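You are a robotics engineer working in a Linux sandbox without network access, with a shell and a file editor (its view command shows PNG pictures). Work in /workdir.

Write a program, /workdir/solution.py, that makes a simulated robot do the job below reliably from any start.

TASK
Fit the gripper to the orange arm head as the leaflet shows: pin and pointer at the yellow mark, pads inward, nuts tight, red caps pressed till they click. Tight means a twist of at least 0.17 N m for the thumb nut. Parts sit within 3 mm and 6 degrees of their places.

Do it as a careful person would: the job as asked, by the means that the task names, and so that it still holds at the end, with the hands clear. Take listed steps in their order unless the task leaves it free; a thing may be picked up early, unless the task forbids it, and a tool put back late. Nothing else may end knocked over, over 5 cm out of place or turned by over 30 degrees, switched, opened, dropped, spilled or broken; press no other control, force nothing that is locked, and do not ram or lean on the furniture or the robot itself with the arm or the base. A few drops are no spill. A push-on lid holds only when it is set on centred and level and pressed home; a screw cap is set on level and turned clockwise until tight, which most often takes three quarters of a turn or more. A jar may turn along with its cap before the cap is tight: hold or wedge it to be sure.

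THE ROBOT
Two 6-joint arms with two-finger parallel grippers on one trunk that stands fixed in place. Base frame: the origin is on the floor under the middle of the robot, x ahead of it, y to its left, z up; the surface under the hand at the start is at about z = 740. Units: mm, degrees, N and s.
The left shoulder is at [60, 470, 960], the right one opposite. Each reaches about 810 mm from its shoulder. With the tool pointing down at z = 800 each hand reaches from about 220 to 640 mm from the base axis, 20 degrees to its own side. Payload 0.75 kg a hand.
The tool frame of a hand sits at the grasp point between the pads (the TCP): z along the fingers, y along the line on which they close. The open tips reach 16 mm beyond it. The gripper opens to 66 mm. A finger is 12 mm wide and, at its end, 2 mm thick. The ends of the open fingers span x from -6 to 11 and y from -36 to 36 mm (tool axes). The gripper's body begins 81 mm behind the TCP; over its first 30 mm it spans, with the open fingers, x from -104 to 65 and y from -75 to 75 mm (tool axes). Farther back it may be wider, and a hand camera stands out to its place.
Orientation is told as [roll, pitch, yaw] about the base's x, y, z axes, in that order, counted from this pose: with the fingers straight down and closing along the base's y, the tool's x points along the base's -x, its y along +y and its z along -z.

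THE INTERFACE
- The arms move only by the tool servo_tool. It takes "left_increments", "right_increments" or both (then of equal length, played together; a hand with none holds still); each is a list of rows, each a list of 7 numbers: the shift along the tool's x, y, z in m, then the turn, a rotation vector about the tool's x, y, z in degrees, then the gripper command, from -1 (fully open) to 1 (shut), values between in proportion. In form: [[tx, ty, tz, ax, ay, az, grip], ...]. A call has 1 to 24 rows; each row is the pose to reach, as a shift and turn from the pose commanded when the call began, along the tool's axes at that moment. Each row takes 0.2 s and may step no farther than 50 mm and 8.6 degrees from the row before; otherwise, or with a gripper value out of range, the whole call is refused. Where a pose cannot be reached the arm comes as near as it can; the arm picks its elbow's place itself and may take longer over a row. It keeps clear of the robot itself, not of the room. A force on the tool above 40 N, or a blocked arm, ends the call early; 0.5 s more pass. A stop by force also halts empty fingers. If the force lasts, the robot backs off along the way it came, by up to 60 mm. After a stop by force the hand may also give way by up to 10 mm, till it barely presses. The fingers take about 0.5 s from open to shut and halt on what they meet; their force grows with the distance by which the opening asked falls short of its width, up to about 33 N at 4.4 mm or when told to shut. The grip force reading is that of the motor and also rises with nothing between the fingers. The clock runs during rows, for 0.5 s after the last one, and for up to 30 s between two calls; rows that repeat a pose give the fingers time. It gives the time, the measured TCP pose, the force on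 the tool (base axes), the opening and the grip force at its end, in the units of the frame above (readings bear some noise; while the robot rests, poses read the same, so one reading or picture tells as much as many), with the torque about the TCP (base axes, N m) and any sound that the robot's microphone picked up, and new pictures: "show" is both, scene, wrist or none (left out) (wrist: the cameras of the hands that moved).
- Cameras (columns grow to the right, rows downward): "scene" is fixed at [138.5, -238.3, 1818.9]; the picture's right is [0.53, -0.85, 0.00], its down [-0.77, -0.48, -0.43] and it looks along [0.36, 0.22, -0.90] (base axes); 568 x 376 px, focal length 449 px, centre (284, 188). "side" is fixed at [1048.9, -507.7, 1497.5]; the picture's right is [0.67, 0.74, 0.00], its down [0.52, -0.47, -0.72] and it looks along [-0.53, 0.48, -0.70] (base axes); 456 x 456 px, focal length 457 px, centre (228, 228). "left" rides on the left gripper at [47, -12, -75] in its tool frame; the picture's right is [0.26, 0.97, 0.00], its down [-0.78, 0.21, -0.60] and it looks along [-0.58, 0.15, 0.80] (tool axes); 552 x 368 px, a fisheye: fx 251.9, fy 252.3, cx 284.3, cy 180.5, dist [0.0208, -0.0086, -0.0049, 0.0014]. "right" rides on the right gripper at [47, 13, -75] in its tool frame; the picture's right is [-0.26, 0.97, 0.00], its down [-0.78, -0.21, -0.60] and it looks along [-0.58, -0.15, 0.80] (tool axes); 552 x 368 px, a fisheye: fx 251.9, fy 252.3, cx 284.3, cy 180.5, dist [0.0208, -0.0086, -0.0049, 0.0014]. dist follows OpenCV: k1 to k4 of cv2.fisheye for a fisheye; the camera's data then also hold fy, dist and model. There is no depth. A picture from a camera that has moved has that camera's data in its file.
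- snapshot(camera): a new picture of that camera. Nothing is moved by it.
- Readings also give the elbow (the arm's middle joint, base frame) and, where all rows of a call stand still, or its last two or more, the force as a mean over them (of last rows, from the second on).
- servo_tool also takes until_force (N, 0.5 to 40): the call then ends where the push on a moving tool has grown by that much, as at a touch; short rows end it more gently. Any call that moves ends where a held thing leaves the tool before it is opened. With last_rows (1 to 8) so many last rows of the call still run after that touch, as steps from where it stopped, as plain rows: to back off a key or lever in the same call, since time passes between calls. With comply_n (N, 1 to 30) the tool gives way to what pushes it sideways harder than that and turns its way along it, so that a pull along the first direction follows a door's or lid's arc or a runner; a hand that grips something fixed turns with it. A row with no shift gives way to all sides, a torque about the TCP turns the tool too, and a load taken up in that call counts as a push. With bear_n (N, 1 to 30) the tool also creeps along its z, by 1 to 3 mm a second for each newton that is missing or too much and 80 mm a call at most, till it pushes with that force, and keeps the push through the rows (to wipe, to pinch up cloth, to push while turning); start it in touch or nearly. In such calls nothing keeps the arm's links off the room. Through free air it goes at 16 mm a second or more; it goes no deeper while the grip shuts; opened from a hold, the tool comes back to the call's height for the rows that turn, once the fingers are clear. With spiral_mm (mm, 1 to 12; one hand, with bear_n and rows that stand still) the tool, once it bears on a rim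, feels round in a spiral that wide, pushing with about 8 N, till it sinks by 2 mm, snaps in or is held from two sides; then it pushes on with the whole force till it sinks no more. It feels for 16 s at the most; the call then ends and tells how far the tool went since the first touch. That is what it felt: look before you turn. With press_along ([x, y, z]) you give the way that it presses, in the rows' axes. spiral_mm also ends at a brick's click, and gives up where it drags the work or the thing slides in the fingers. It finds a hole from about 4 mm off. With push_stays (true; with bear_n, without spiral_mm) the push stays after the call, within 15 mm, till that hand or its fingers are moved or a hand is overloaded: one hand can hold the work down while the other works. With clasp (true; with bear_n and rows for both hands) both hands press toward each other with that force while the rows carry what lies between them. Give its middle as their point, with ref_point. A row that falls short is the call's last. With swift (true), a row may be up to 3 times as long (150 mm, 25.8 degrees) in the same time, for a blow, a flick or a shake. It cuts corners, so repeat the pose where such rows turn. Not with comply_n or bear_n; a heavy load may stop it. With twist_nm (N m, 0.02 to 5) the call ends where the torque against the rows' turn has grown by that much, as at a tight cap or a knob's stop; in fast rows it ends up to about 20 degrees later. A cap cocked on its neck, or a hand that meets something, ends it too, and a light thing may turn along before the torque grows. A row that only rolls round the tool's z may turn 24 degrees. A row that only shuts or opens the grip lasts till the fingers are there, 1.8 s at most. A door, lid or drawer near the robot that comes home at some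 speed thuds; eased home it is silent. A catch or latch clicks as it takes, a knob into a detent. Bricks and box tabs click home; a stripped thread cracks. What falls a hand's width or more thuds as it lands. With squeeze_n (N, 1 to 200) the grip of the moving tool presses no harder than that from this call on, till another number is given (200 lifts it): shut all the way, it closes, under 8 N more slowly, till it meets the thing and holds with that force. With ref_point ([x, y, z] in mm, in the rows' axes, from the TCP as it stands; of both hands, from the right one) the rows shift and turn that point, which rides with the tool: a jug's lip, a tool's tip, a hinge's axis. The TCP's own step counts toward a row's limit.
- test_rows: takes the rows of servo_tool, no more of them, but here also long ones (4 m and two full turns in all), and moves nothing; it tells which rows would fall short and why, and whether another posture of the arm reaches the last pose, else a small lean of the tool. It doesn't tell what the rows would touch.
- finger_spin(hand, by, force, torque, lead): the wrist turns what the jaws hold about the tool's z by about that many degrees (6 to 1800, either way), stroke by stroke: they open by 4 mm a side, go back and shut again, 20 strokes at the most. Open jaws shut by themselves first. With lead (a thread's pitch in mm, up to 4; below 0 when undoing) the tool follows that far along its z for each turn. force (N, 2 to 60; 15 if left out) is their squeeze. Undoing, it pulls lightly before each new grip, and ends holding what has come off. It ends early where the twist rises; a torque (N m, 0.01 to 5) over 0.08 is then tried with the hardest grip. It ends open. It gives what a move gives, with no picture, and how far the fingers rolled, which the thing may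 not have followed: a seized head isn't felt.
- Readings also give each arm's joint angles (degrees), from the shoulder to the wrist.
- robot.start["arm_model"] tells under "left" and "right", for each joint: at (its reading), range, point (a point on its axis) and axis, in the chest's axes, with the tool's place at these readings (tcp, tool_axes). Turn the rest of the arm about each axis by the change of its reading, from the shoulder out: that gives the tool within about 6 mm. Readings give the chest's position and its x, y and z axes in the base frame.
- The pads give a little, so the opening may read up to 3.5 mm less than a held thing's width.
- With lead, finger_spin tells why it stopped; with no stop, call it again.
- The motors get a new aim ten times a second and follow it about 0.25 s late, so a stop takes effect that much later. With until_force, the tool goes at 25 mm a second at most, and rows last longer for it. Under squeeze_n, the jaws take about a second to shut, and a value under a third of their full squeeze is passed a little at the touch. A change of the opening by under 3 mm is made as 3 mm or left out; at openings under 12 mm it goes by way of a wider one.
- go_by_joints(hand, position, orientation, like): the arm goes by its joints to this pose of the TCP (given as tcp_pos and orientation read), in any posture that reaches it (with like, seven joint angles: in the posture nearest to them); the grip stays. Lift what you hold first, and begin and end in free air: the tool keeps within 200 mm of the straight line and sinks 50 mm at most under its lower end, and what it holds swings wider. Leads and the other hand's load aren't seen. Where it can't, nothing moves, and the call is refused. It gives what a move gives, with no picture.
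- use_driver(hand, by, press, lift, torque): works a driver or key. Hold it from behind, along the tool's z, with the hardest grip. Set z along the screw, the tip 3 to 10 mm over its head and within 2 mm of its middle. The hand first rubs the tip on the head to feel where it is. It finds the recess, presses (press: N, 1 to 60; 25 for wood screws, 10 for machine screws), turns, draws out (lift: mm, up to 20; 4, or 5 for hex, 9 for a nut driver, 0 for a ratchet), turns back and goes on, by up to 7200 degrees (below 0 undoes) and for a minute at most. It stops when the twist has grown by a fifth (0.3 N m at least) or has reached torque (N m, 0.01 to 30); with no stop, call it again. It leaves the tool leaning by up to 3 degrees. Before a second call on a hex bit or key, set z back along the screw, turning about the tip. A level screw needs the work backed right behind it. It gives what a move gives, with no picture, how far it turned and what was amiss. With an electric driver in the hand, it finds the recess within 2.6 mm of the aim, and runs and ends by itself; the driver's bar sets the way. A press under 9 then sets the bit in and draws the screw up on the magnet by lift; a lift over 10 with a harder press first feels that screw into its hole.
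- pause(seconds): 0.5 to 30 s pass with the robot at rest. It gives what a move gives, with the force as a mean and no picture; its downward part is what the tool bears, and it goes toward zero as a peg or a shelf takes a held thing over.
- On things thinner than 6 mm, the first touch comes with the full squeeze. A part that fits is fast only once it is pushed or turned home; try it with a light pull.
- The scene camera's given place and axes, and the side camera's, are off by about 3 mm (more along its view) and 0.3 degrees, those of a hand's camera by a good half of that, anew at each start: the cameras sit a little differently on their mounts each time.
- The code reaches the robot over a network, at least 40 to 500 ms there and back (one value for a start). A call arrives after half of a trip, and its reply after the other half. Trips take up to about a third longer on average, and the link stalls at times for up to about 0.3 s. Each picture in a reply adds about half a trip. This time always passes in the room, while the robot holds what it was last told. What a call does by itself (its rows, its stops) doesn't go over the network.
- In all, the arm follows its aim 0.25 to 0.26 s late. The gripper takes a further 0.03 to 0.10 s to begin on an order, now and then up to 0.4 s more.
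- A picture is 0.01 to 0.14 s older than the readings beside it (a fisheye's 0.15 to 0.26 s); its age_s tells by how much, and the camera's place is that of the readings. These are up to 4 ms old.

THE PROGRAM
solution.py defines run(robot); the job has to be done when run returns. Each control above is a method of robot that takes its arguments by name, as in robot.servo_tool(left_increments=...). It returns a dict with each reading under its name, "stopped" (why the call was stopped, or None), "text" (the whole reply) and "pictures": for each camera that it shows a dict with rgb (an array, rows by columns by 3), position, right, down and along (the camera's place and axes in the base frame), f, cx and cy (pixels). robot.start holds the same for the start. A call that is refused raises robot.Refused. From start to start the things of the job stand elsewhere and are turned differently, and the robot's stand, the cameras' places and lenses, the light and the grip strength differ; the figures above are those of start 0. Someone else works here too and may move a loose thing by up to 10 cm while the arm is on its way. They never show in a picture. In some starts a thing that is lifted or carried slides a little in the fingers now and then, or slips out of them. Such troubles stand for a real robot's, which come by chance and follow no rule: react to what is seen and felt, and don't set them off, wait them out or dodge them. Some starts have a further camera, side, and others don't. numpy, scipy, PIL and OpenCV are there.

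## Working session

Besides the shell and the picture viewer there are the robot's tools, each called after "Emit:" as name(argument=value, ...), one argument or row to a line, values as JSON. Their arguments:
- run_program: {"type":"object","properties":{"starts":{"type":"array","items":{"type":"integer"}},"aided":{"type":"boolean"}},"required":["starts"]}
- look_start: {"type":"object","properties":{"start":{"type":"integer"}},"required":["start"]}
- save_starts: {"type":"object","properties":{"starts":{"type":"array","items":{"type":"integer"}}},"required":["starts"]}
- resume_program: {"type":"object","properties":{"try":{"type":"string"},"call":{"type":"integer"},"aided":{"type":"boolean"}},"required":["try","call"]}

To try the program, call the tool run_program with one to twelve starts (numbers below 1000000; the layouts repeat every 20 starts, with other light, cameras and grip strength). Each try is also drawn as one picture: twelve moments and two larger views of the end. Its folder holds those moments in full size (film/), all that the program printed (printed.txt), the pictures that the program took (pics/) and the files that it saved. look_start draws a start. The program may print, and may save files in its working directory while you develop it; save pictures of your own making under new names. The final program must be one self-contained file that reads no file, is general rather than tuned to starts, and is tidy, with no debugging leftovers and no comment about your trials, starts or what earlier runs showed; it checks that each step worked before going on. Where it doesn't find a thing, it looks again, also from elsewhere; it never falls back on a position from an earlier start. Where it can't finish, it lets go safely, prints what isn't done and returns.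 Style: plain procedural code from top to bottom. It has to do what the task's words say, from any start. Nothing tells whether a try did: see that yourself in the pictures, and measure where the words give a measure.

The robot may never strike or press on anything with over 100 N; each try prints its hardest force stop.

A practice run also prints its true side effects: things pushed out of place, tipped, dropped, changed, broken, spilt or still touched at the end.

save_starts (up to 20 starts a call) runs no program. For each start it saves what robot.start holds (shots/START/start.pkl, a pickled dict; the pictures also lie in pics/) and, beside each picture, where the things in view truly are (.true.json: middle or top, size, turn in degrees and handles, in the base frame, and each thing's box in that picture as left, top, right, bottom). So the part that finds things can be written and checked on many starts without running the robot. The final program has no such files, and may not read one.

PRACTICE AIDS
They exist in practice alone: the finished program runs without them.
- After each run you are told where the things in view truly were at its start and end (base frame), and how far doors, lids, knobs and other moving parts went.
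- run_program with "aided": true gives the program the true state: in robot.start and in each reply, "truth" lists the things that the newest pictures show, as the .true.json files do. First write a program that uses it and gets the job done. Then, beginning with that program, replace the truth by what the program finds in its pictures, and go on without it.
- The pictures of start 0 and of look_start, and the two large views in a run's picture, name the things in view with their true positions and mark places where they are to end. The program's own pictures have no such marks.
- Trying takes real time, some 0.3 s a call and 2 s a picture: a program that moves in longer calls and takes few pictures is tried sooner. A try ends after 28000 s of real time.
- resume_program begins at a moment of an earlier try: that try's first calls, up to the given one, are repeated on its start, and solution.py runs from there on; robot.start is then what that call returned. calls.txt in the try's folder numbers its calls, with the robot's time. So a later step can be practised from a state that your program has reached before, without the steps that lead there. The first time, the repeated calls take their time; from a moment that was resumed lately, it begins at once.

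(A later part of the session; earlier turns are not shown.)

View /workdir/view/a.png

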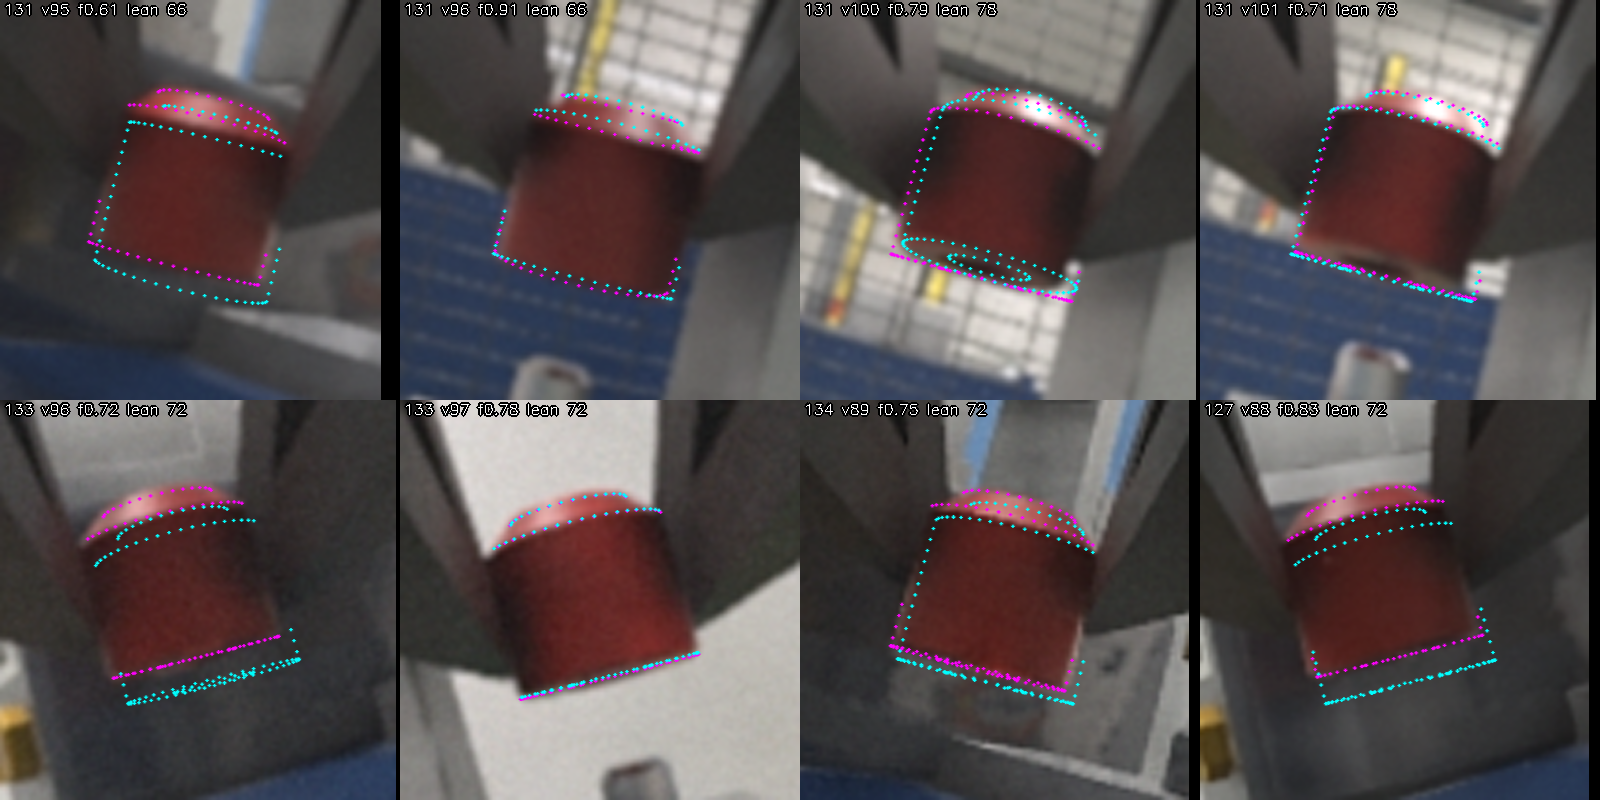

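```bash
cd /workdir && wc -l src/*.py && cat b.sh && cat src/a_geometry.py src/b_shapes.py
```

```text
  123 src/a_geometry.py
  228 src/b_shapes.py
  330 src/c_vision.py
  352 src/d_motion.py
  206 src/e_plan.py
  465 src/f_job.py
 1704 total
#!/bin/bash
cd /workdir; cat src/*.py > lib.py; if [ -n "$1" ]; then cat lib.py exp/tail.py exp/blob.py exp/$1.py > solution.py; else cp lib.py solution.py; fi; python -m py_compile solution.py
"""Fit the gripper kit to the orange arm head, in the order of the leaflet.

Units are mm, degrees and N. A pose is a 4 x 4 matrix. The parts are found with the scene camera and measured with the
hand cameras, by fitting models of their shapes to the pictures. Each arm is first calibrated on the head's flange.
"""
import itertools
import re

import cv2
import numpy as np
from scipy.optimize import least_squares
from scipy.sparse import csr_matrix
from scipy.sparse.csgraph import dijkstra
from scipy.spatial import ConvexHull
from scipy.spatial.transform import Rotation

inv, norm = np.linalg.inv, np.linalg.norm


class Trouble(Exception):
    """A step did not work."""


# ---------------------------------------------------------------- poses and the arms' geometry

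def pose(shift=(0, 0, 0), turn=(0, 0, 0)):
    T = np.eye(4)
    T[:3, :3] = cv2.Rodrigues(np.radians(np.array(turn, float)))[0]
    T[:3, 3] = shift
    return T


def twist(T):
    """The shift and the turn of a pose, as six numbers."""
    return np.r_[T[:3, 3], Rotation.from_matrix(T[:3, :3]).as_rotvec(degrees=True)]


def upright(x, y, z, yaw=0.0):
    return pose((x, y, z), (0, 0, yaw))


def raised(T, height):
    return pose((0, 0, height)) @ T


def carried(T, points):
    return np.asarray(points, float) @ T[:3, :3].T + T[:3, 3]


def yaw_of(T):
    return np.degrees(np.arctan2(T[1, 0] - T[0, 1], T[0, 0] + T[1, 1]))


def tilt_of(T):
    return np.degrees(np.arccos(np.clip(T[2, 2], -1, 1)))


HANDS = ("left", "right")
SIDE = {"left": 1, "right": -1}
UPPER_ARM, FOREARM, HAND_LENGTH = np.hypot(59.5, 300), 300.05, 199.8
ELBOW_BEND = np.degrees(np.arctan2(59.5, 300))
JOINT_LOW = np.array([-168, -98, 9, -167, 7, -167])  # the joints' ranges, less what their readings may be off
JOINT_HIGH = np.array([168, 68, 170, 167, 118, 167])
DOWN = pose(turn=(0, 180, 0))
TIP = pose((5, 0, 15.5))  # the point between the fingertips, in the tool frame
OFF_CENTRE = -0.8  # where the fingers meet, along the tool's y


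def shoulder(hand):
    return np.array([60, 470 * SIDE[hand], 960.0])


def links(hand, q):
    """The frames of the six joints and of the tool at these joint angles."""
    s = -SIDE[hand]
    frames = [pose(shoulder(hand), (0, 0, s * q[0]))]
    for shift, turn in (((0, 0, 0), (0, q[1], 0)), ((59.5, 0, 300), (0, q[2], 0)), ((0, 0, FOREARM), (0, 0, s * q[3])),
                        ((0, 0, 0), (0, q[4], 0)), ((0, 0, 0), (0, 0, s * q[5])), ((0, 0, HAND_LENGTH), (0, 0, 0))):
        frames.append(frames[-1] @ pose(shift, turn))
    return frames


def forward(hand, q):
    return links(hand, q)[-1]


def jacobian(hand, q, point=None):
    """How a point of the tool shifts (mm) and the tool turns (degrees), in base axes, for a degree of each joint."""
    frames, s = links(hand, q), -SIDE[hand]
    point = frames[-1][:3, 3] if point is None else point
    axes = np.array([s * F[:3, 2] if i in (0, 3, 5) else F[:3, 1] for i, F in enumerate(frames[:6])])
    return np.c_[np.radians(np.cross(axes, [point - F[:3, 3] for F in frames[:6]])), axes].T


def difference(goal, T):
    """The shift and the turn, in base axes, that take T to the goal."""
    return np.r_[goal[:3, 3] - T[:3, 3], twist(goal @ inv(T))[3:]]


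def wrist_reach(hand, T):
    """The way from the shoulder to the wrist for this tool pose, or for each of a stack of poses."""
    return T[..., :3, 3] - HAND_LENGTH * T[..., :3, 2] - shoulder(hand)


def backward(hand, T):
    """The joint angles for this tool pose, or for each of a stack of poses."""
    s, (x, y, z) = -SIDE[hand], wrist_reach(hand, T).T
    bend = np.arccos(np.minimum((x * x + y * y + z * z - UPPER_ARM ** 2 - FOREARM ** 2) / (2 * UPPER_ARM * FOREARM), 1))
    heading = np.arctan2(y, x)
    rise = np.arctan2(np.hypot(x, y), z) - np.arctan2(FOREARM * np.sin(bend), UPPER_ARM + FOREARM * np.cos(bend))
    ch, sh, cp, sp = np.cos(heading), np.sin(heading), np.cos(rise + bend), np.sin(rise + bend)
    forearm = np.array([[ch * cp, sh * cp, -sp], [-sh, ch, 0 * sh], [ch * sp, sh * sp, cp]])
    M = np.einsum("ij...,...jk->ik...", forearm, T[..., :3, :3])
    q = [s * heading, rise, bend, s * np.arctan2(M[1, 2], M[0, 2]), np.arccos(np.clip(M[2, 2], -1, 1)),
         s * np.arctan2(M[2, 1], -M[2, 0])]
    return np.degrees(q).T + [0, -ELBOW_BEND, ELBOW_BEND, 0, 0, 0]


def tool_at(point, yaw=0.0, lean=0.0):
    """The tool pose with the fingertips at this point, leant about the closing line so that they point towards yaw."""
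    return pose(point, (0, 0, yaw)) @ pose(turn=(0, -lean, 0)) @ DOWN @ inv(TIP)


# ---------------------------------------------------------------- shapes
# A model is a list of convex solids. Each has a colour for its top and one for its sides (None: no sure colour), and
# tells which of its edges show in a picture: t(op), b(ottom), v(ertical), and f(ar) for an end that faces away.

COLOURS = ("table", "grey", "dark", "yellow", "red", "orange", "blue", "hole", "lit", "shade")


def slab(outline, z0, z1, top=None, side=None, edges="tbv"):
    corners = np.array(outline, float)
    along = np.roll(corners, -1, 0) - corners
    out = np.c_[along[:, 1], -along[:, 0]] / norm(along, axis=1)[:, None]
    planes = np.r_[np.c_[out, np.zeros(len(out)), -(out * corners).sum(1)], [[0, 0, -1, z0], [0, 0, 1, -z1]]]
    centre = corners.mean(0)
    return dict(corners=corners, planes=planes, centre=centre, radius=norm(corners - centre, axis=1).max(),
                z=(z0, z1), colours=(side, top), edges=edges)


def block(x0, x1, y0, y1, z0, z1, *looks):
    return slab([(x0, y0), (x1, y0), (x1, y1), (x0, y1)], z0, z1, *looks)


def strip(length, width, corner, z0, z1, *looks):
    x, y = length / 2, width / 2
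    half = [(x, corner - y), (x, y - corner), (x - corner, y), (corner - x, y)]
    return slab(half + [(-a, -b) for a, b in half], z0, z1, *looks)


def rod(x, y, radius, z0, z1, top=None, side=None, edges="tbv"):
    return dict(centre=np.array([x, y], float), radius=radius, z=(z0, z1), colours=(side, top), edges=edges)


def spot(x, y, radius, z, colour=None):
    return rod(x, y, radius, z - 0.01, z + 0.03 - radius / 1000, colour, None, "t")


def spot_below(radius, z):
    return rod(0, 0, radius, z - 0.03, z, None, None, "b")


def placed(model, T):
    """The model as it stands upright at this pose."""
    flat, solids = upright(*T[:3, 3], yaw_of(T)), []
    for s in model:
        rest = (s["z"][0] + T[2, 3], s["z"][1] + T[2, 3], s["colours"][1], s["colours"][0], s["edges"])
        if "corners" in s:
            solids.append(slab(s["corners"] @ flat[:2, :2].T + flat[:2, 3], *rest))
        else:
            solids.append(rod(*(flat[:2, :2] @ s["centre"] + flat[:2, 3]), s["radius"], *rest))
    return solids


TABLE_Z, FLANGE_Z = 740.0, 840.0
GROUNDS = dict(table=TABLE_Z, dark=750.0, orange=816.0, grey=FLANGE_Z, blue=852.0)  # where a part may rest, by colour
STUD_Y, PIN_Y, POST_X = 60.0, 35.0, 43.3
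ROBOT_STAND = dict(block(-300, 160, -640, 640, 0, 835), margin=12)

# The head's origin is the middle of the flange's face; the yellow mark lies towards -y.
HEAD = [block(-107, 170, -108, 108, -100, -90, "dark", None, ""), rod(0, 0, 90, -90, -22, "orange", "orange", ""),
        block(60, 140, -66, 66, -90, -24, "orange", "orange", ""), block(140, 168, -25, 25, -90, -35, None, None, ""),
        rod(0, 0, 76, -22, 0, "grey", None, "t"), spot(0, 0, 14.6, 0),
        block(-12.6, 12.6, -98.7, -75, -19, -3, "yellow", "yellow"), block(-12.6, 12.6, 75, 98.7, -19, -3, "blue", "blue"),
        spot(0, -PIN_Y, 11.4, 0, "yellow"), spot(0, -PIN_Y, 7.2, 0), spot(0, PIN_Y, 11.4, 0, "blue"), spot(0, PIN_Y, 7.2, 0),
        rod(0, -STUD_Y, 4, 0, 37, None, None, "tbv"), rod(0, STUD_Y, 4, 0, 37, None, None, "tbv")]

# A part's origin is the middle of its underside. The plate's pin hole and the body's pointer lie towards +x, the
# finger's pad towards -y.
CARRIAGE = [block(-15, 15, -24, 14.7, 42.2, 47.5, "grey"), block(-5, 5, -5, 5, 47.5, 58.5, "grey"),
            rod(0, 0, 3.6, 58.5, 68.4, None, None, "tv")]
MODELS = {
    "pin": [rod(0, 0, 6, 1.2, 23.8, "dark", "dark", "fv"), rod(0, 0, 5, 23.8, 25, None, "dark", "t"),
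            rod(0, 0, 5, 0, 1.2, None, None, "b")],
    "ring": [rod(0, 0, 14, 1.2, 24, "yellow", "yellow"), spot(0, 0, 9, 24.4, "hole"), spot_below(9, 0.8)],
    "plate": [strip(147.6, 50, 8, 0, 12, "blue", "blue"), spot(0, 0, 15.3, 12), spot(PIN_Y, 0, 7.4, 12, "hole"),
              spot(STUD_Y, 0, 5.3, 12, "hole"), spot(-STUD_Y, 0, 5.3, 12, "hole")],
    "body": [block(-20, 20, -62, 62, 0.5, 42.2, "dark", "dark"), strip(148, 32, 6.4, 0, 8, "grey"),
             slab([(74, -9.4), (86.5, 0), (74, 9.4)], 0, 8, "yellow", "yellow"),
             block(-8, 8, -19.3, 19.3, 42, 42.6, "grey", None, "t"), block(-14, 14, -68, -62, 6, 18, None, None, ""),
             spot(STUD_Y, 0, 4.8, 8), spot(-STUD_Y, 0, 4.8, 8)]
    + placed(CARRIAGE, upright(0, POST_X, 0)) + placed(CARRIAGE, upright(0, -POST_X, 0, 180)),
    "washer": [rod(0, 0, 11, 0.5, 8.5, "grey"), spot(0, 0, 4.5, 8.9, "hole")],
    "nut": [rod(0, 0, 12.15, 10.2, 24.2, "lit", "yellow"), rod(0, 0, 9, 0, 10.2, None, None, "bv"), spot_below(4.3, 0)],
    "finger": [block(-12, 12, -15.3, 12, 0, 12, "grey"), block(-12, 12, -24, -15.3, 0, 54.8, "grey"),
               block(-10, 10, -28, -24, 27, 53, "dark", "dark"), block(-5.5, 5.5, -5.5, 5.5, -0.03, 12.03, "hole", "hole", "tb")],
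    "cap": [rod(0, 0, 9, 0, 14.5, "red", "red"), rod(0, 0, 6, 14.5, 17, "red", "red", "t"), spot_below(4.2, 0),
            rod(0, 0, 2.8, -0.06, 0, None, "shade", ""), rod(0, 0, 2.6, 17, 17.03, "lit", None, "")],
}
ROUND = ("pin", "ring", "washer", "nut", "cap")
REVERSIBLE = ("pin", "ring")  # the same either way up

# The ways in which a part that has fallen may lie, besides upright.
FALLEN = {"pin": [pose((0, 0, 6), (0, 90, 0))], "ring": [pose((0, 0, 14), (0, 90, 0))],
          "nut": [pose((0, 0, 12), (0, 90, 0)), pose((0, 0, 24), (0, 180, 0))],
          "cap": [pose((0, 0, 9), (0, 90, 0)), pose((0, 0, 17), (0, 180, 0))],
          "finger": [pose((0, 0, 12), (0, 90, 0)), pose((0, 0, 12), (0, -90, 0)), pose((0, 0, 23.7), (81.6, 0, 0)),
                     pose((0, 0, 16.6), (-122.5, 0, 0))]}
FALLEN_MODELS = dict(MODELS, nut=[dict(s, colours=("yellow", "yellow")) for s in MODELS["nut"][:2]] + MODELS["nut"][2:])

# One of the robot's fingers, as sections along the tool's z: z, x from, x to, and how far its inner and outer faces
# stand outside the opening.
JAW = np.array([[15.5, 0.6, 9.9, 0, 1.5], [0, -5, 12.9, 1.6, 7.1], [-20, -12.5, 16.6, 3.8, 17], [-38, -19.6, 20.1, 5.8, 25],
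                [-46, -24, 30, 6.7, 26], [-58, -27, 31, 8, 27], [-62, -27, 18, 8, 27], [-84, -20, 18, 8, 27]])


def jaw_corners(section, opening, side):
    z, x0, x1, inner, outer = section
    return np.array([[x, side * (opening / 2 + y), z] for x, y in ((x0, inner), (x1, inner), (x1, outer), (x0, outer))])


def jaw_solids(opening):
    """Both fingers in the tool frame, a little oversize, as what they hide in a hand camera's picture."""
    hulls = [ConvexHull(np.concatenate([jaw_corners(s, opening, side) for s in part]))
             for side in (1, -1) for part in (JAW[:4], JAW[3:7], JAW[6:])]
    return [dict(planes=hull.equations - [0, 0, 0, 0.9]) for hull in hulls]


def extent(model):
    """The middle of a model and the radius of a ball round it."""
    low = np.min([np.r_[s["corners"].min(0) if "corners" in s else s["centre"] - s["radius"], s["z"][0]] for s in model], 0)
    high = np.max([np.r_[s["corners"].max(0) if "corners" in s else s["centre"] + s["radius"], s["z"][1]] for s in model], 0)
    return (low + high) / 2, np.hypot((high - low)[:2].max(), high[2] - low[2]) / 2


def within(model, low, high):
    """The solids that may reach into the box between these corners."""
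    return [s for s in model if s["z"][1] > low[2] and low[0] - s["radius"] < s["centre"][0] < high[0] + s["radius"]
            and low[1] - s["radius"] < s["centre"][1] < high[1] + s["radius"]]


def cast(model, origin, rays):
    """For each ray: how far it goes before it meets the model, and the index of the colour there (-1: none sure)."""
    nearest, colour = np.full(len(rays), np.inf), np.full(len(rays), -1)
    rays = np.where(abs(rays) < 1e-9, 1e-9, rays)
    for s in model:
        if "planes" in s:
            slope = s["planes"][:, :3] @ rays.T
            t = -(s["planes"] @ np.r_[origin, 1])[:, None] / slope
            enter, leave = np.where(slope < 0, t, 0).max(0), np.where(slope > 0, t, np.inf).min(0)
        else:
            d, a = origin[:2] - s["centre"], rays[:, 0] ** 2 + rays[:, 1] ** 2
            mid = -(rays[:, :2] @ d) / a
            half = np.sqrt(np.maximum(mid ** 2 - (d @ d - s["radius"] ** 2) / a, 0))
            t = (np.array(s["z"])[:, None] - origin[2]) / rays[:, 2]
            enter, leave = np.maximum(np.maximum(mid - half, t.min(0)), 0), np.minimum(mid + half, t.max(0))
        hit = (enter < leave) & (enter < nearest)
        nearest[hit] = enter[hit]
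        if "colours" in s:
            side, top = (COLOURS.index(c) if c else -1 for c in s["colours"])
            colour[hit] = np.where(origin[2] + enter[hit] * rays[hit, 2] > s["z"][1] - 1e-3, top, side)
    return nearest, colour


def edge_points(model, eye, spacing):
    """Points along the model's edges as seen from the eye, and the edges' directions there."""
    points, directions, lines = [], [], []
    for s in model:
        z0, z1 = s["z"]
        levels = [z for flag, z, far in (("b", z0, eye[2] > z0), ("t", z1, eye[2] < z1))
                  if flag in s["edges"] or far and "f" in s["edges"]]
        if "corners" in s:
            posts = s["corners"]
            lines += [((*a, z), (*b, z)) for z in levels for a, b in zip(posts, np.roll(posts, -1, 0))]
        else:
            count = max(12, int(2 * np.pi * s["radius"] / spacing))
            angles = np.arange(count) * 2 * np.pi / count
            out = np.c_[np.cos(angles), np.sin(angles)]
            for z in levels:
                points.append(np.c_[s["centre"] + s["radius"] * out, np.full(count, z)])
                directions.append(np.c_[-out[:, 1], out[:, 0], np.zeros(count)])
            d = eye[:2] - s["centre"]
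            grazing = np.arctan2(d[1], d[0]) + np.arccos(min(1, s["radius"] / norm(d))) * np.array([1, -1])
            posts = s["centre"] + s["radius"] * np.c_[np.cos(grazing), np.sin(grazing)]
        if "v" in s["edges"]:
            lines += [((*a, z0), (*a, z1)) for a in posts]
    for a, b in np.array(lines):
        count = max(2, int(norm(b - a) / spacing))
        points.append(a + np.outer((np.arange(count) + 0.7) / (count + 0.4), b - a))
        directions.append(np.tile((b - a) / norm(b - a), (count, 1)))
    return np.concatenate(points), np.concatenate(directions)


OUTLINES = {kind: edge_points([dict(s, edges="tbv") for s in model], np.array([1e3, 0, 0]), 8)[0] for kind, model in MODELS.items()}
MIDDLES = {kind: extent(model)[0] * [0, 1, 1] for kind, model in MODELS.items()}
SIZES = {kind: extent(model)[1] for kind, model in MODELS.items()}


def model_of(kind, T):
    return MODELS[kind] if T[2, 2] > 0.9 else FALLEN_MODELS[kind]


def middle_of(kind, T):
    return carried(T, MIDDLES[kind])


def spun(kind, T, angle):
    """The pose of a part after a turn about the vertical through its middle."""
    pivot = pose(middle_of(kind, T))
    return pivot @ pose(turn=(0, 0, angle)) @ inv(pivot) @ T


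def resting(kind, rest, place):
    """The pose of a part that rests in this way with its middle over this place."""
    return pose(place - middle_of(kind, rest) * [1, 1, 0]) @ rest


def spins_freely(kind, T):
    return kind in ROUND and abs(T[2, 2]) > 0.9


def solids_of(kind, T):
    """The room that a part takes up at this pose."""
    if T[2, 2] > 0.98:
        return placed(MODELS[kind], T)
    points = carried(T, OUTLINES[kind])
    return [slab(points[ConvexHull(points[:, :2]).vertices, :2], points[:, 2].min(), points[:, 2].max())]


def distances(model, points):
    """How far each point stays outside the model's solids, taken as columns that reach down to the table."""
    least = np.full(len(points), np.inf)
    for s in model:
        if "planes" in s:
            beside = (s["planes"][:-2, :2] @ points[:, :2].T + s["planes"][:-2, 3:]).max(0)
        else:
            beside = norm(points[:, :2] - s["centre"], axis=1) - s["radius"]
        least = np.minimum(least, np.maximum(beside, points[:, 2] - s["z"][1]) - s.get("margin", 0))
    return least
```

```bash
cd /workdir && cat src/c_vision.py
```

```text
# ---------------------------------------------------------------- pictures
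# A view holds a picture, its camera's lens and pose, a map for each colour, and the robot's fingers in front of it.

def ramp(value, low, high):
    return np.clip((value - low) / (high - low), 0, 1)


def table_colour(rgb):
    """The colour of the green table in this picture, or None where too little of it shows."""
    pixels = rgb[::2, ::2].reshape(-1, 3).astype(np.float32)
    green = (pixels[:, 1] > 1.07 * pixels[:, 0]) & (pixels[:, 1] > 1.07 * pixels[:, 2]) & (pixels[:, 1] > 50)
    return np.median(pixels[green], 0) if green.mean() > 0.04 else None


def colour_maps(smooth, table):
    """How well each pixel goes with each of the colours, after balancing the picture on the table's green."""
    balanced = smooth * np.float32([117, 150, 122] / table)
    bright = balanced.max(2) / 150
    r, g, b = np.log(balanced + 8).transpose(2, 0, 1)
    green, warm = ramp(g - (r + b) / 2, 0.09, 0.17), (r - b) / 2
    plain = 1 - ramp(abs(warm), 0.1, 0.22)
    table = green * plain * ramp(bright, 0.25, 0.45)
    dark = np.maximum((1 - table) * plain * ramp(bright, 0.95, 0.6), ramp(bright, 0.42, 0.28))
    yellow = ramp(g - b, 0.22, 0.45) * ramp(warm, 0.08, 0.2) * ramp(r - g, 0.65, 0.45)
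    red, shade = ramp(r - g, 0.2, 0.55) * ramp(g - b, 0.45, 0.25), ramp(bright, 0.85, 0.6)
    return np.dstack([table, (1 - green) * plain * ramp(bright, 0.4, 0.65), dark, yellow, red,
                      ramp(r - g, 0.35, 0.55) * ramp(g - b, 0.15, 0.35), ramp(-warm, 0.15, 0.3),
                      np.maximum.reduce([table, dark, shade]), np.maximum(yellow, red) * (1 - shade), shade])


def camera_pose(picture):
    T = pose(picture["position"])
    T[:3, :3] = Rotation.from_matrix(np.transpose([picture[axis] for axis in ("right", "down", "along")])).as_matrix()
    return T


def make_view(picture, camera, table):
    smooth = cv2.GaussianBlur(picture["rgb"].astype(np.float32), (0, 0), 0.6)
    return dict(lens=picture, pose=camera, smooth=smooth, maps=colour_maps(smooth, table), jaws=[], tool=np.eye(4))


def pixels_of(view, points):
    lens, (x, y, z) = view["lens"], carried(inv(view["pose"]), points).T
    if lens.get("model") != "fisheye":
        z = np.maximum(z, 1e-6)
        return np.c_[lens["cx"] - 0.5 + lens["f"] * x / z, lens["cy"] - 0.5 + lens["f"] * y / z]
    off_axis = np.maximum(np.hypot(x, y), 1e-9)
    angle = np.minimum(np.arctan2(off_axis, z), 1.5)
    scale = angle * np.polyval([*lens["dist"][::-1], 1], angle ** 2) / off_axis
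    return np.c_[lens["cx"] + lens["f"] * scale * x, lens["cy"] + lens["fy"] * scale * y]


def sample(image, pixels):
    """The image's values at a grid of pixel positions."""
    pixels = np.clip(pixels, -9, 9999).astype(np.float32)
    return cv2.remap(image, pixels[..., 0], pixels[..., 1], cv2.INTER_LINEAR)


def shown(view, points, others=(), depth=0.0):
    """Which points lie in the picture and are not hidden by the fingers or the other solids (up to depth behind them)."""
    eye, lens, pixels = view["pose"][:3, 3], view["lens"], pixels_of(view, points)
    seen = ((pixels > 3) & (pixels < np.array(view["smooth"].shape[1::-1]) - 4)).all(1)
    if view["jaws"]:
        seen &= np.hypot(pixels[:, 0] - lens["cx"], pixels[:, 1] - lens["cy"]) < 1.05 * lens["f"]
    rays, to_tool = points[seen] - eye, inv(view["tool"])
    rays *= 1 + (depth - 0.5) / norm(rays, axis=1)[:, None]
    ends = np.r_[[eye], eye + rays]
    seen[seen] = ((cast(within(others, ends.min(0), ends.max(0)), eye, rays)[0] > 1)
                  & (cast(view["jaws"], carried(to_tool, eye), rays @ to_tool[:3, :3].T)[0] > 1))
    return seen


def best_of(options):
    return max(options, key=lambda option: option[0])


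def score_colours(maps, known, colour, body):
    """How well an image of colour indices goes with the colour maps, for each shift. Only known cells count."""
    misfit, weight, total = 0, 0, 0
    for index in np.unique(colour[colour >= 0]):
        mask = (colour == index).astype(np.float32)
        agree = cv2.matchTemplate(maps[..., index] * known, mask / mask.sum(), cv2.TM_CCORR)
        share, say = 1 if known.all() else cv2.matchTemplate(known, mask / mask.sum(), cv2.TM_CCORR), mask.sum() ** 0.4
        misfit = misfit + say * share * np.log(0.04 + 0.96 * np.clip(agree / (share + 1e-3), 0, 1))
        weight, total = weight + say * share, total + say
    inside = 1 if known.all() else cv2.matchTemplate(known, np.float32(body / body.sum()), cv2.TM_CCORR)
    return np.exp(misfit / (weight + 1e-3 * total)) * np.clip(0.85 + 0.15 * inside, 0, 1) * ramp(inside, 0.05, 0.45)


def match_colours(view, model, T, reach, others=(), ground="table", turns=(0,)):
    """Slide the model's image by up to reach mm over the picture, at each of these turns about the vertical.

    With a ground, the model rests on a level surface of that colour. Gives the best score (0 to 1) and the pose there.
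    """
    middle, radius = extent(model)
    eye, target = view["pose"][:3, 3], carried(T, middle)
    line = (target - eye) / norm(target - eye)
    across = np.cross(line, view["pose"][:3, 1])
    across = np.array([across, np.cross(line, across)]) / norm(across)
    cell = min(radius / 13, 3.0)
    inner, slide = int(radius * 1.15 / cell) + 4, int(np.ceil(reach / cell))
    steps = np.arange(-inner - slide, inner + slide + 1) * cell
    grid = target + steps[:, None, None] * across[1] + steps[None, :, None] * across[0]
    points, size, core = grid.reshape(-1, 3), len(steps), slice(slide, len(steps) - slide)
    others = [s for s in others if not ground or s["z"][1] > GROUNDS[ground] + 3]
    known = shown(view, points, others, 3 * radius if ground else 0).reshape(size, size).astype(np.float32)
    maps, options = sample(view["maps"], pixels_of(view, points).reshape(size, size, 2)), []
    for turn in turns:
        turned = pose(target, (0, 0, turn)) @ pose(-target) @ T
        depth, colour = cast(model, carried(inv(turned), eye), (grid[core, core].reshape(-1, 3) - eye) @ turned[:3, :3])
        body, colour = np.isfinite(depth).reshape(2 * inner + 1, -1).astype(np.uint8), colour.reshape(2 * inner + 1, -1)
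        if ground:
            colour[(cv2.dilate(body, np.ones((7, 7))) > 0) & (body == 0)] = COLOURS.index(ground)
        scores = score_colours(maps, known, colour, body)
        row, column = np.unravel_index(scores.argmax(), scores.shape)
        ray = grid[inner + row, inner + column] - eye
        ray *= (target[2] - eye[2]) / min(ray[2], -1e-3) if ground else norm(target - eye) / norm(ray)
        options.append((float(scores[row, column]), pose(eye + ray - target) @ turned))
    return best_of(options)


def nearest_edges(view, pixels, normals, width):
    """For each pixel: how far along its normal the likeliest edge lies, and how clear that edge is (0 to 1)."""
    steps = np.arange(-int(5 * width + 3), int(5 * width + 3) + 1) * 0.5
    profile = sample(view["smooth"], pixels[:, None] + normals[:, None] * steps[:, None])
    slope = norm(profile[:, 2:] - profile[:, :-2], axis=2)
    before, here, after, steps = slope[:, :-2], slope[:, 1:-1], slope[:, 2:], steps[2:-2]
    clear = here ** 2 / (here ** 2 + 64) * (here > before) * (here >= after)
    best = np.arange(len(pixels)), (clear * np.exp(-0.5 * (steps / width) ** 2)).argmax(1)
    fine = 0.25 * (before - after)[best] / np.minimum((before - 2 * here + after)[best], -1e-6)
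    return steps[best[1]] + np.clip(fine, -0.5, 0.5), clear[best]


def fit_edges(view, model, T, spread, widths=(3, 2, 1.5, 1), others=(), pivot=None):
    """Move the model till its edges lie on the picture's. Spread tells how unsure its pose is, in the pivot's frame.

    Gives the share of its edges that were found, the pose, and what the picture tells about it (an information matrix).
    """
    pivot = T if pivot is None else pivot
    local, eye, x = inv(pivot) @ T, view["pose"][:3, 3], np.zeros(6)
    prior = np.diag(1 / np.array(spread, float) ** 2)
    for width in widths:
        now = pivot @ pose(x[:3], x[3:]) @ local
        own_eye = carried(inv(now), eye)
        points, directions = edge_points(model, own_eye, 3 * norm(own_eye) / view["lens"]["f"])
        rays = points - own_eye
        seen = (cast(model, own_eye, rays)[0] > 1 - 0.5 / norm(rays, axis=1)) & shown(view, carried(now, points), others)
        if seen.sum() < 8:
            return 0.0, T, np.zeros((6, 6))
        points, directions = points[seen], directions[seen]
        pixels = pixels_of(view, carried(now, points))
        normals = (pixels_of(view, carried(now, points + 0.1 * directions)) - pixels)[:, ::-1] * [-1, 1]
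        normals /= norm(normals, axis=1)[:, None] + 1e-9
        miss, clear = nearest_edges(view, pixels, normals, width)
        moved = [pixels_of(view, carried(pivot @ pose(y[:3], y[3:]) @ local, points)) for y in x + 0.01 * np.eye(6)]
        slope, step = ((np.array(moved) - pixels) * normals).sum(2).T / 0.01, np.zeros(6)
        for _ in range(8):
            weight = clear / (1 + ((miss - slope @ step) / (0.6 * width)) ** 2) ** 2
            information = slope.T @ (weight[:, None] * slope)
            step = np.linalg.solve(information + prior, slope.T @ (weight * miss) - prior @ x)
        x += step
    found = (ramp(clear, 0.1, 0.5) * ramp(abs(miss - slope @ step), 1.4, 0.7)).mean()
    return float(found), pivot @ pose(x[:3], x[3:]) @ local, information


# ---------------------------------------------------------------- finding things on the table

MAP_CELL = 2.0
MAP_X, MAP_Y = np.meshgrid(np.arange(170, 900, MAP_CELL), np.arange(-640, 640, MAP_CELL), indexing="ij")
MAIN_COLOUR = dict(pin="dark", ring="yellow", plate="blue", body="grey", washer="grey", nut="yellow", finger="grey", cap="red")
LOOK_ALIKE = dict(plate=(0, 180), body=(0, 180), finger=(0, 45, -45, 90, -90, 180))  # turns that are easily mixed up


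def map_points(mask, z):
    return np.c_[MAP_X[mask], MAP_Y[mask], np.full(mask.sum(), z)]


def from_above(view, z, others=()):
    """The colour maps on a level plane, and where that plane is in sight."""
    points = map_points(np.ones(MAP_X.shape, bool), z)
    seen = shown(view, points, others) & (distances(others, points - [0, 0, 20]) > 6)
    return sample(view["maps"], pixels_of(view, points).reshape(*MAP_X.shape, 2)), seen.reshape(MAP_X.shape)


def patches(mask):
    """The connected patches of a map, largest first, each as a mask."""
    _, labels, stats, _ = cv2.connectedComponentsWithStats(mask.astype(np.uint8))
    return [labels == i + 1 for i in np.argsort(-stats[1:, cv2.CC_STAT_AREA]) if stats[i + 1, cv2.CC_STAT_AREA] >= 12]


def disc(size):
    return cv2.getStructuringElement(cv2.MORPH_ELLIPSE, (int(size / MAP_CELL) | 1,) * 2)


def opened(mask, size):
    return cv2.morphologyEx(mask.astype(np.uint8), cv2.MORPH_OPEN, disc(size)) > 0


def grown(mask, size):
    return cv2.dilate(mask.astype(np.uint8), disc(2 * size)) > 0


def find_head(view):
    """The score and the pose of the arm head in a view from afar."""
    maps, seen = from_above(view, FLANGE_Z - 20)
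    best = (0.0, None)
    for patch in patches(opened((maps[..., COLOURS.index("orange")] > 0.5) & seen, 8))[:2]:
        for yaw in range(0, 360, 20):
            guess = upright(MAP_X[patch].mean(), MAP_Y[patch].mean(), FLANGE_Z, yaw) @ pose((-50, 0, 0))
            best = max(best, match_colours(view, HEAD, guess, 70, ground=None), key=lambda match: match[0])
    if best[1] is None:
        return best
    eye, line = view["pose"][:3, 3], best[1][:3, 3] - view["pose"][:3, 3]
    level = upright(*(eye + line * (FLANGE_Z - eye[2]) / line[2]), yaw_of(best[1]))
    score, T = max((match_colours(view, HEAD, level @ pose(turn=(0, 0, turn)), 9, ground=None)
                    for turn in range(-12, 13, 4)), key=lambda match: match[0])
    return score, fit_edges(view, HEAD, upright(*T[:2, 3], FLANGE_Z, yaw_of(T)), (5, 5, 0.1, 0.01, 0.01, 4), (2, 1.5, 1))[1]


def distance_to(mask):
    return MAP_CELL * cv2.distanceTransform((~mask).astype(np.uint8), cv2.DIST_L2, 5)


def map_table(views, head):
    """A map of the distance to the table's edge, and the walls: the leaflet's stand and what lies beyond the table.

    Walls are wide patches that no view shows green. They rise in steps, each given as its top and the distance to it.
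    """
    bare, seen, table = np.zeros((3, *MAP_X.shape), bool)
    for view in views:
        maps, in_sight = from_above(view, TABLE_Z, head)
        bare, seen = bare | opened(in_sight & (maps[..., 0] > 0.6), 14), seen | in_sight
    cv2.fillConvexPoly(table.view(np.uint8), cv2.convexHull(cv2.findNonZero(opened(bare, 40).view(np.uint8))), 1)
    behind = np.maximum.accumulate(opened(seen & ~bare & (MAP_X > 340), 136), 0)
    widened = cv2.dilate(behind.astype(np.uint8), np.ones((1, 41))) > 0
    return distance_to(~table), [(TABLE_Z + top, distance_to(behind & np.pad(widened, ((cells, 0), (0, 0)))[:len(behind)]))
                                 for cells, top in ((0, 80), (15, 160), (35, 280))]


def on_map(grid, points):
    cells = ((points[:, :2] - [MAP_X[0, 0], MAP_Y[0, 0]]) / MAP_CELL + 0.5).astype(int)
    return grid[tuple(np.clip(cells, 0, np.array(grid.shape) - 1).T)]


def share_shown(view, kind, T, others):
    return shown(view, carried(T, OUTLINES[kind]) + [0, 0, 2], others).mean()


def measure_part(view, kind, T, others, ground="table"):
    """Fit a part that rests on this ground at about this pose. Gives a score and its pose."""
    model, free, fits = model_of(kind, T), spins_freely(kind, T), []
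    slid = match_colours(view, model, T, 10, others, ground, (0,) if free else (-14, -7, 0, 7, 14))[1]
    for start in [slid] if norm((slid - T)[:3, 3]) < 3 else [slid, T]:
        spread = (4, 4, 0.6, 0.01, 0.01, 0.01 if free else 8)
        found, fit, _ = fit_edges(view, model, start, spread, (4, 3, 2, 1.5, 1), others, pose(middle_of(kind, start)))
        fits.append((np.sqrt(found * match_colours(view, model, fit, 1, others, ground)[0]), fit))
    return best_of(fits)


def may_be(kind, patch, maps):
    """Whether a patch on the map shows enough of this part's colour."""
    return maps[patch, COLOURS.index(MAIN_COLOUR[kind])].sum() * MAP_CELL ** 2 > 0.08 * SIZES[kind] ** 2


def explain_patch(view, patch, maps, kinds, others):
    """The upright part that explains most of a patch, as (score, kind, pose, the cells that it covers), or None."""
    cells, eye, options = map_points(patch, TABLE_Z + 6), view["pose"][:3, 3], []
    (x, y), radius = cv2.minEnclosingCircle(np.float32(cells[:, :2]))
    for kind in [kind for kind in kinds if may_be(kind, patch, maps) and radius > 0.3 * SIZES[kind]]:
        reach = min(max(radius - SIZES[kind], 0), 80) + 0.6 * SIZES[kind] + 4
        score, T = match_colours(view, MODELS[kind], upright(x, y, TABLE_Z), reach, others,
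                                 turns=(0,) if kind in ROUND else range(0, 360, 20))
        if score > 0.5:
            score, T = best_of(measure_part(view, kind, spun(kind, T, turn), others) for turn in LOOK_ALIKE.get(kind, (0,)))
            covered = patch.copy()
            covered[patch] = np.isfinite(cast(placed(MODELS[kind], T), eye, cells - eye)[0])
            if score > 0.62 and covered.sum() * MAP_CELL ** 2 > 0.3 * SIZES[kind] ** 2:
                options.append((score, kind, T, covered))
    return max(options, key=lambda option: option[0] * option[3].sum() ** 0.12, default=None)


def sighting(view, kind, T, score, others, ground="table"):
    """A loose part as this view shows it. It is the surer the nearer it is and the more of it shows."""
    sure = score * (0.5 + 0.5 * share_shown(view, kind, T, others)) * (1 - norm(T[:3, 3] - view["pose"][:3, 3]) / 2500)
    return dict(kind=kind, pose=T, ground=ground, sure=sure, fresh=True)


def find_parts(view, kinds, others, area):
    """The parts of these kinds that stand upright on this area of the table in a hand camera's view."""
    maps, seen = from_above(view, TABLE_Z + 6, others)
    parts, waiting = [], patches(opened((maps[..., 0] < 0.5) & seen & area, 5))
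    while waiting:
        patch = waiting.pop()
        best = explain_patch(view, patch, maps, kinds, others)
        if best:
            score, kind, T, covered = best
            parts.append(sighting(view, kind, T, score, others))
            waiting += patches(opened(patch & ~grown(covered, 7), 7))
    return parts


def tell_rest(views, kind, place, others, ground):
    """How a part that has fallen rests at about this place, judged from all these views. Gives a score and its pose."""
    rests = [resting(kind, rest, (*place[:2], GROUNDS[ground])) for rest in [np.eye(4)] + FALLEN.get(kind, [])]
    options = [(0.0, spun(kind, T, turn)) for T in rests for turn in ((0,) if spins_freely(kind, T) else range(0, 360, 30))]
    for view in views:
        fits = [(score, *measure_part(view, kind, T, others, ground)) for score, T in options]
        options = sorted(((before + score, T) for before, score, T in fits), key=lambda option: -option[0])[:14]
    return options[0][0] / len(views), options[0][1]


def find_fallen(view, kind, solids, area):
    """Parts of this kind that rest in any way, on this area of the table or on the head, beside the known solids."""
    eye, parts = view["pose"][:3, 3], []
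    for ground, level in GROUNDS.items():
        bare = area.copy() if ground == "table" else np.hypot(MAP_X - solids[1]["centre"][0], MAP_Y - solids[1]["centre"][1]) < 200
        rays = map_points(bare, level) - eye
        depth, colour = cast(solids, eye, rays)
        bare[bare] = depth > 1 if ground == "table" else (colour == COLOURS.index(ground)) & (abs(depth - 1) * -rays[:, 2] < 3)
        maps, seen = from_above(view, level)
        for patch in patches(opened(~grown(~bare, 3) & seen & (maps[..., COLOURS.index(ground)] < 0.5), 5)):
            cells = map_points(patch, level)
            if may_be(kind, patch, maps) and np.ptp(cells, axis=0).max() < 3.5 * SIZES[kind]:
                place = cells.mean(0) + (eye - cells.mean(0)) * min(0.5 * SIZES[kind], 14) / (eye[2] - level)
                score, T = tell_rest([view], kind, place, solids, ground)
                if score > 0.6:
                    parts.append(sighting(view, kind, T, score, solids, ground))
    return parts
```

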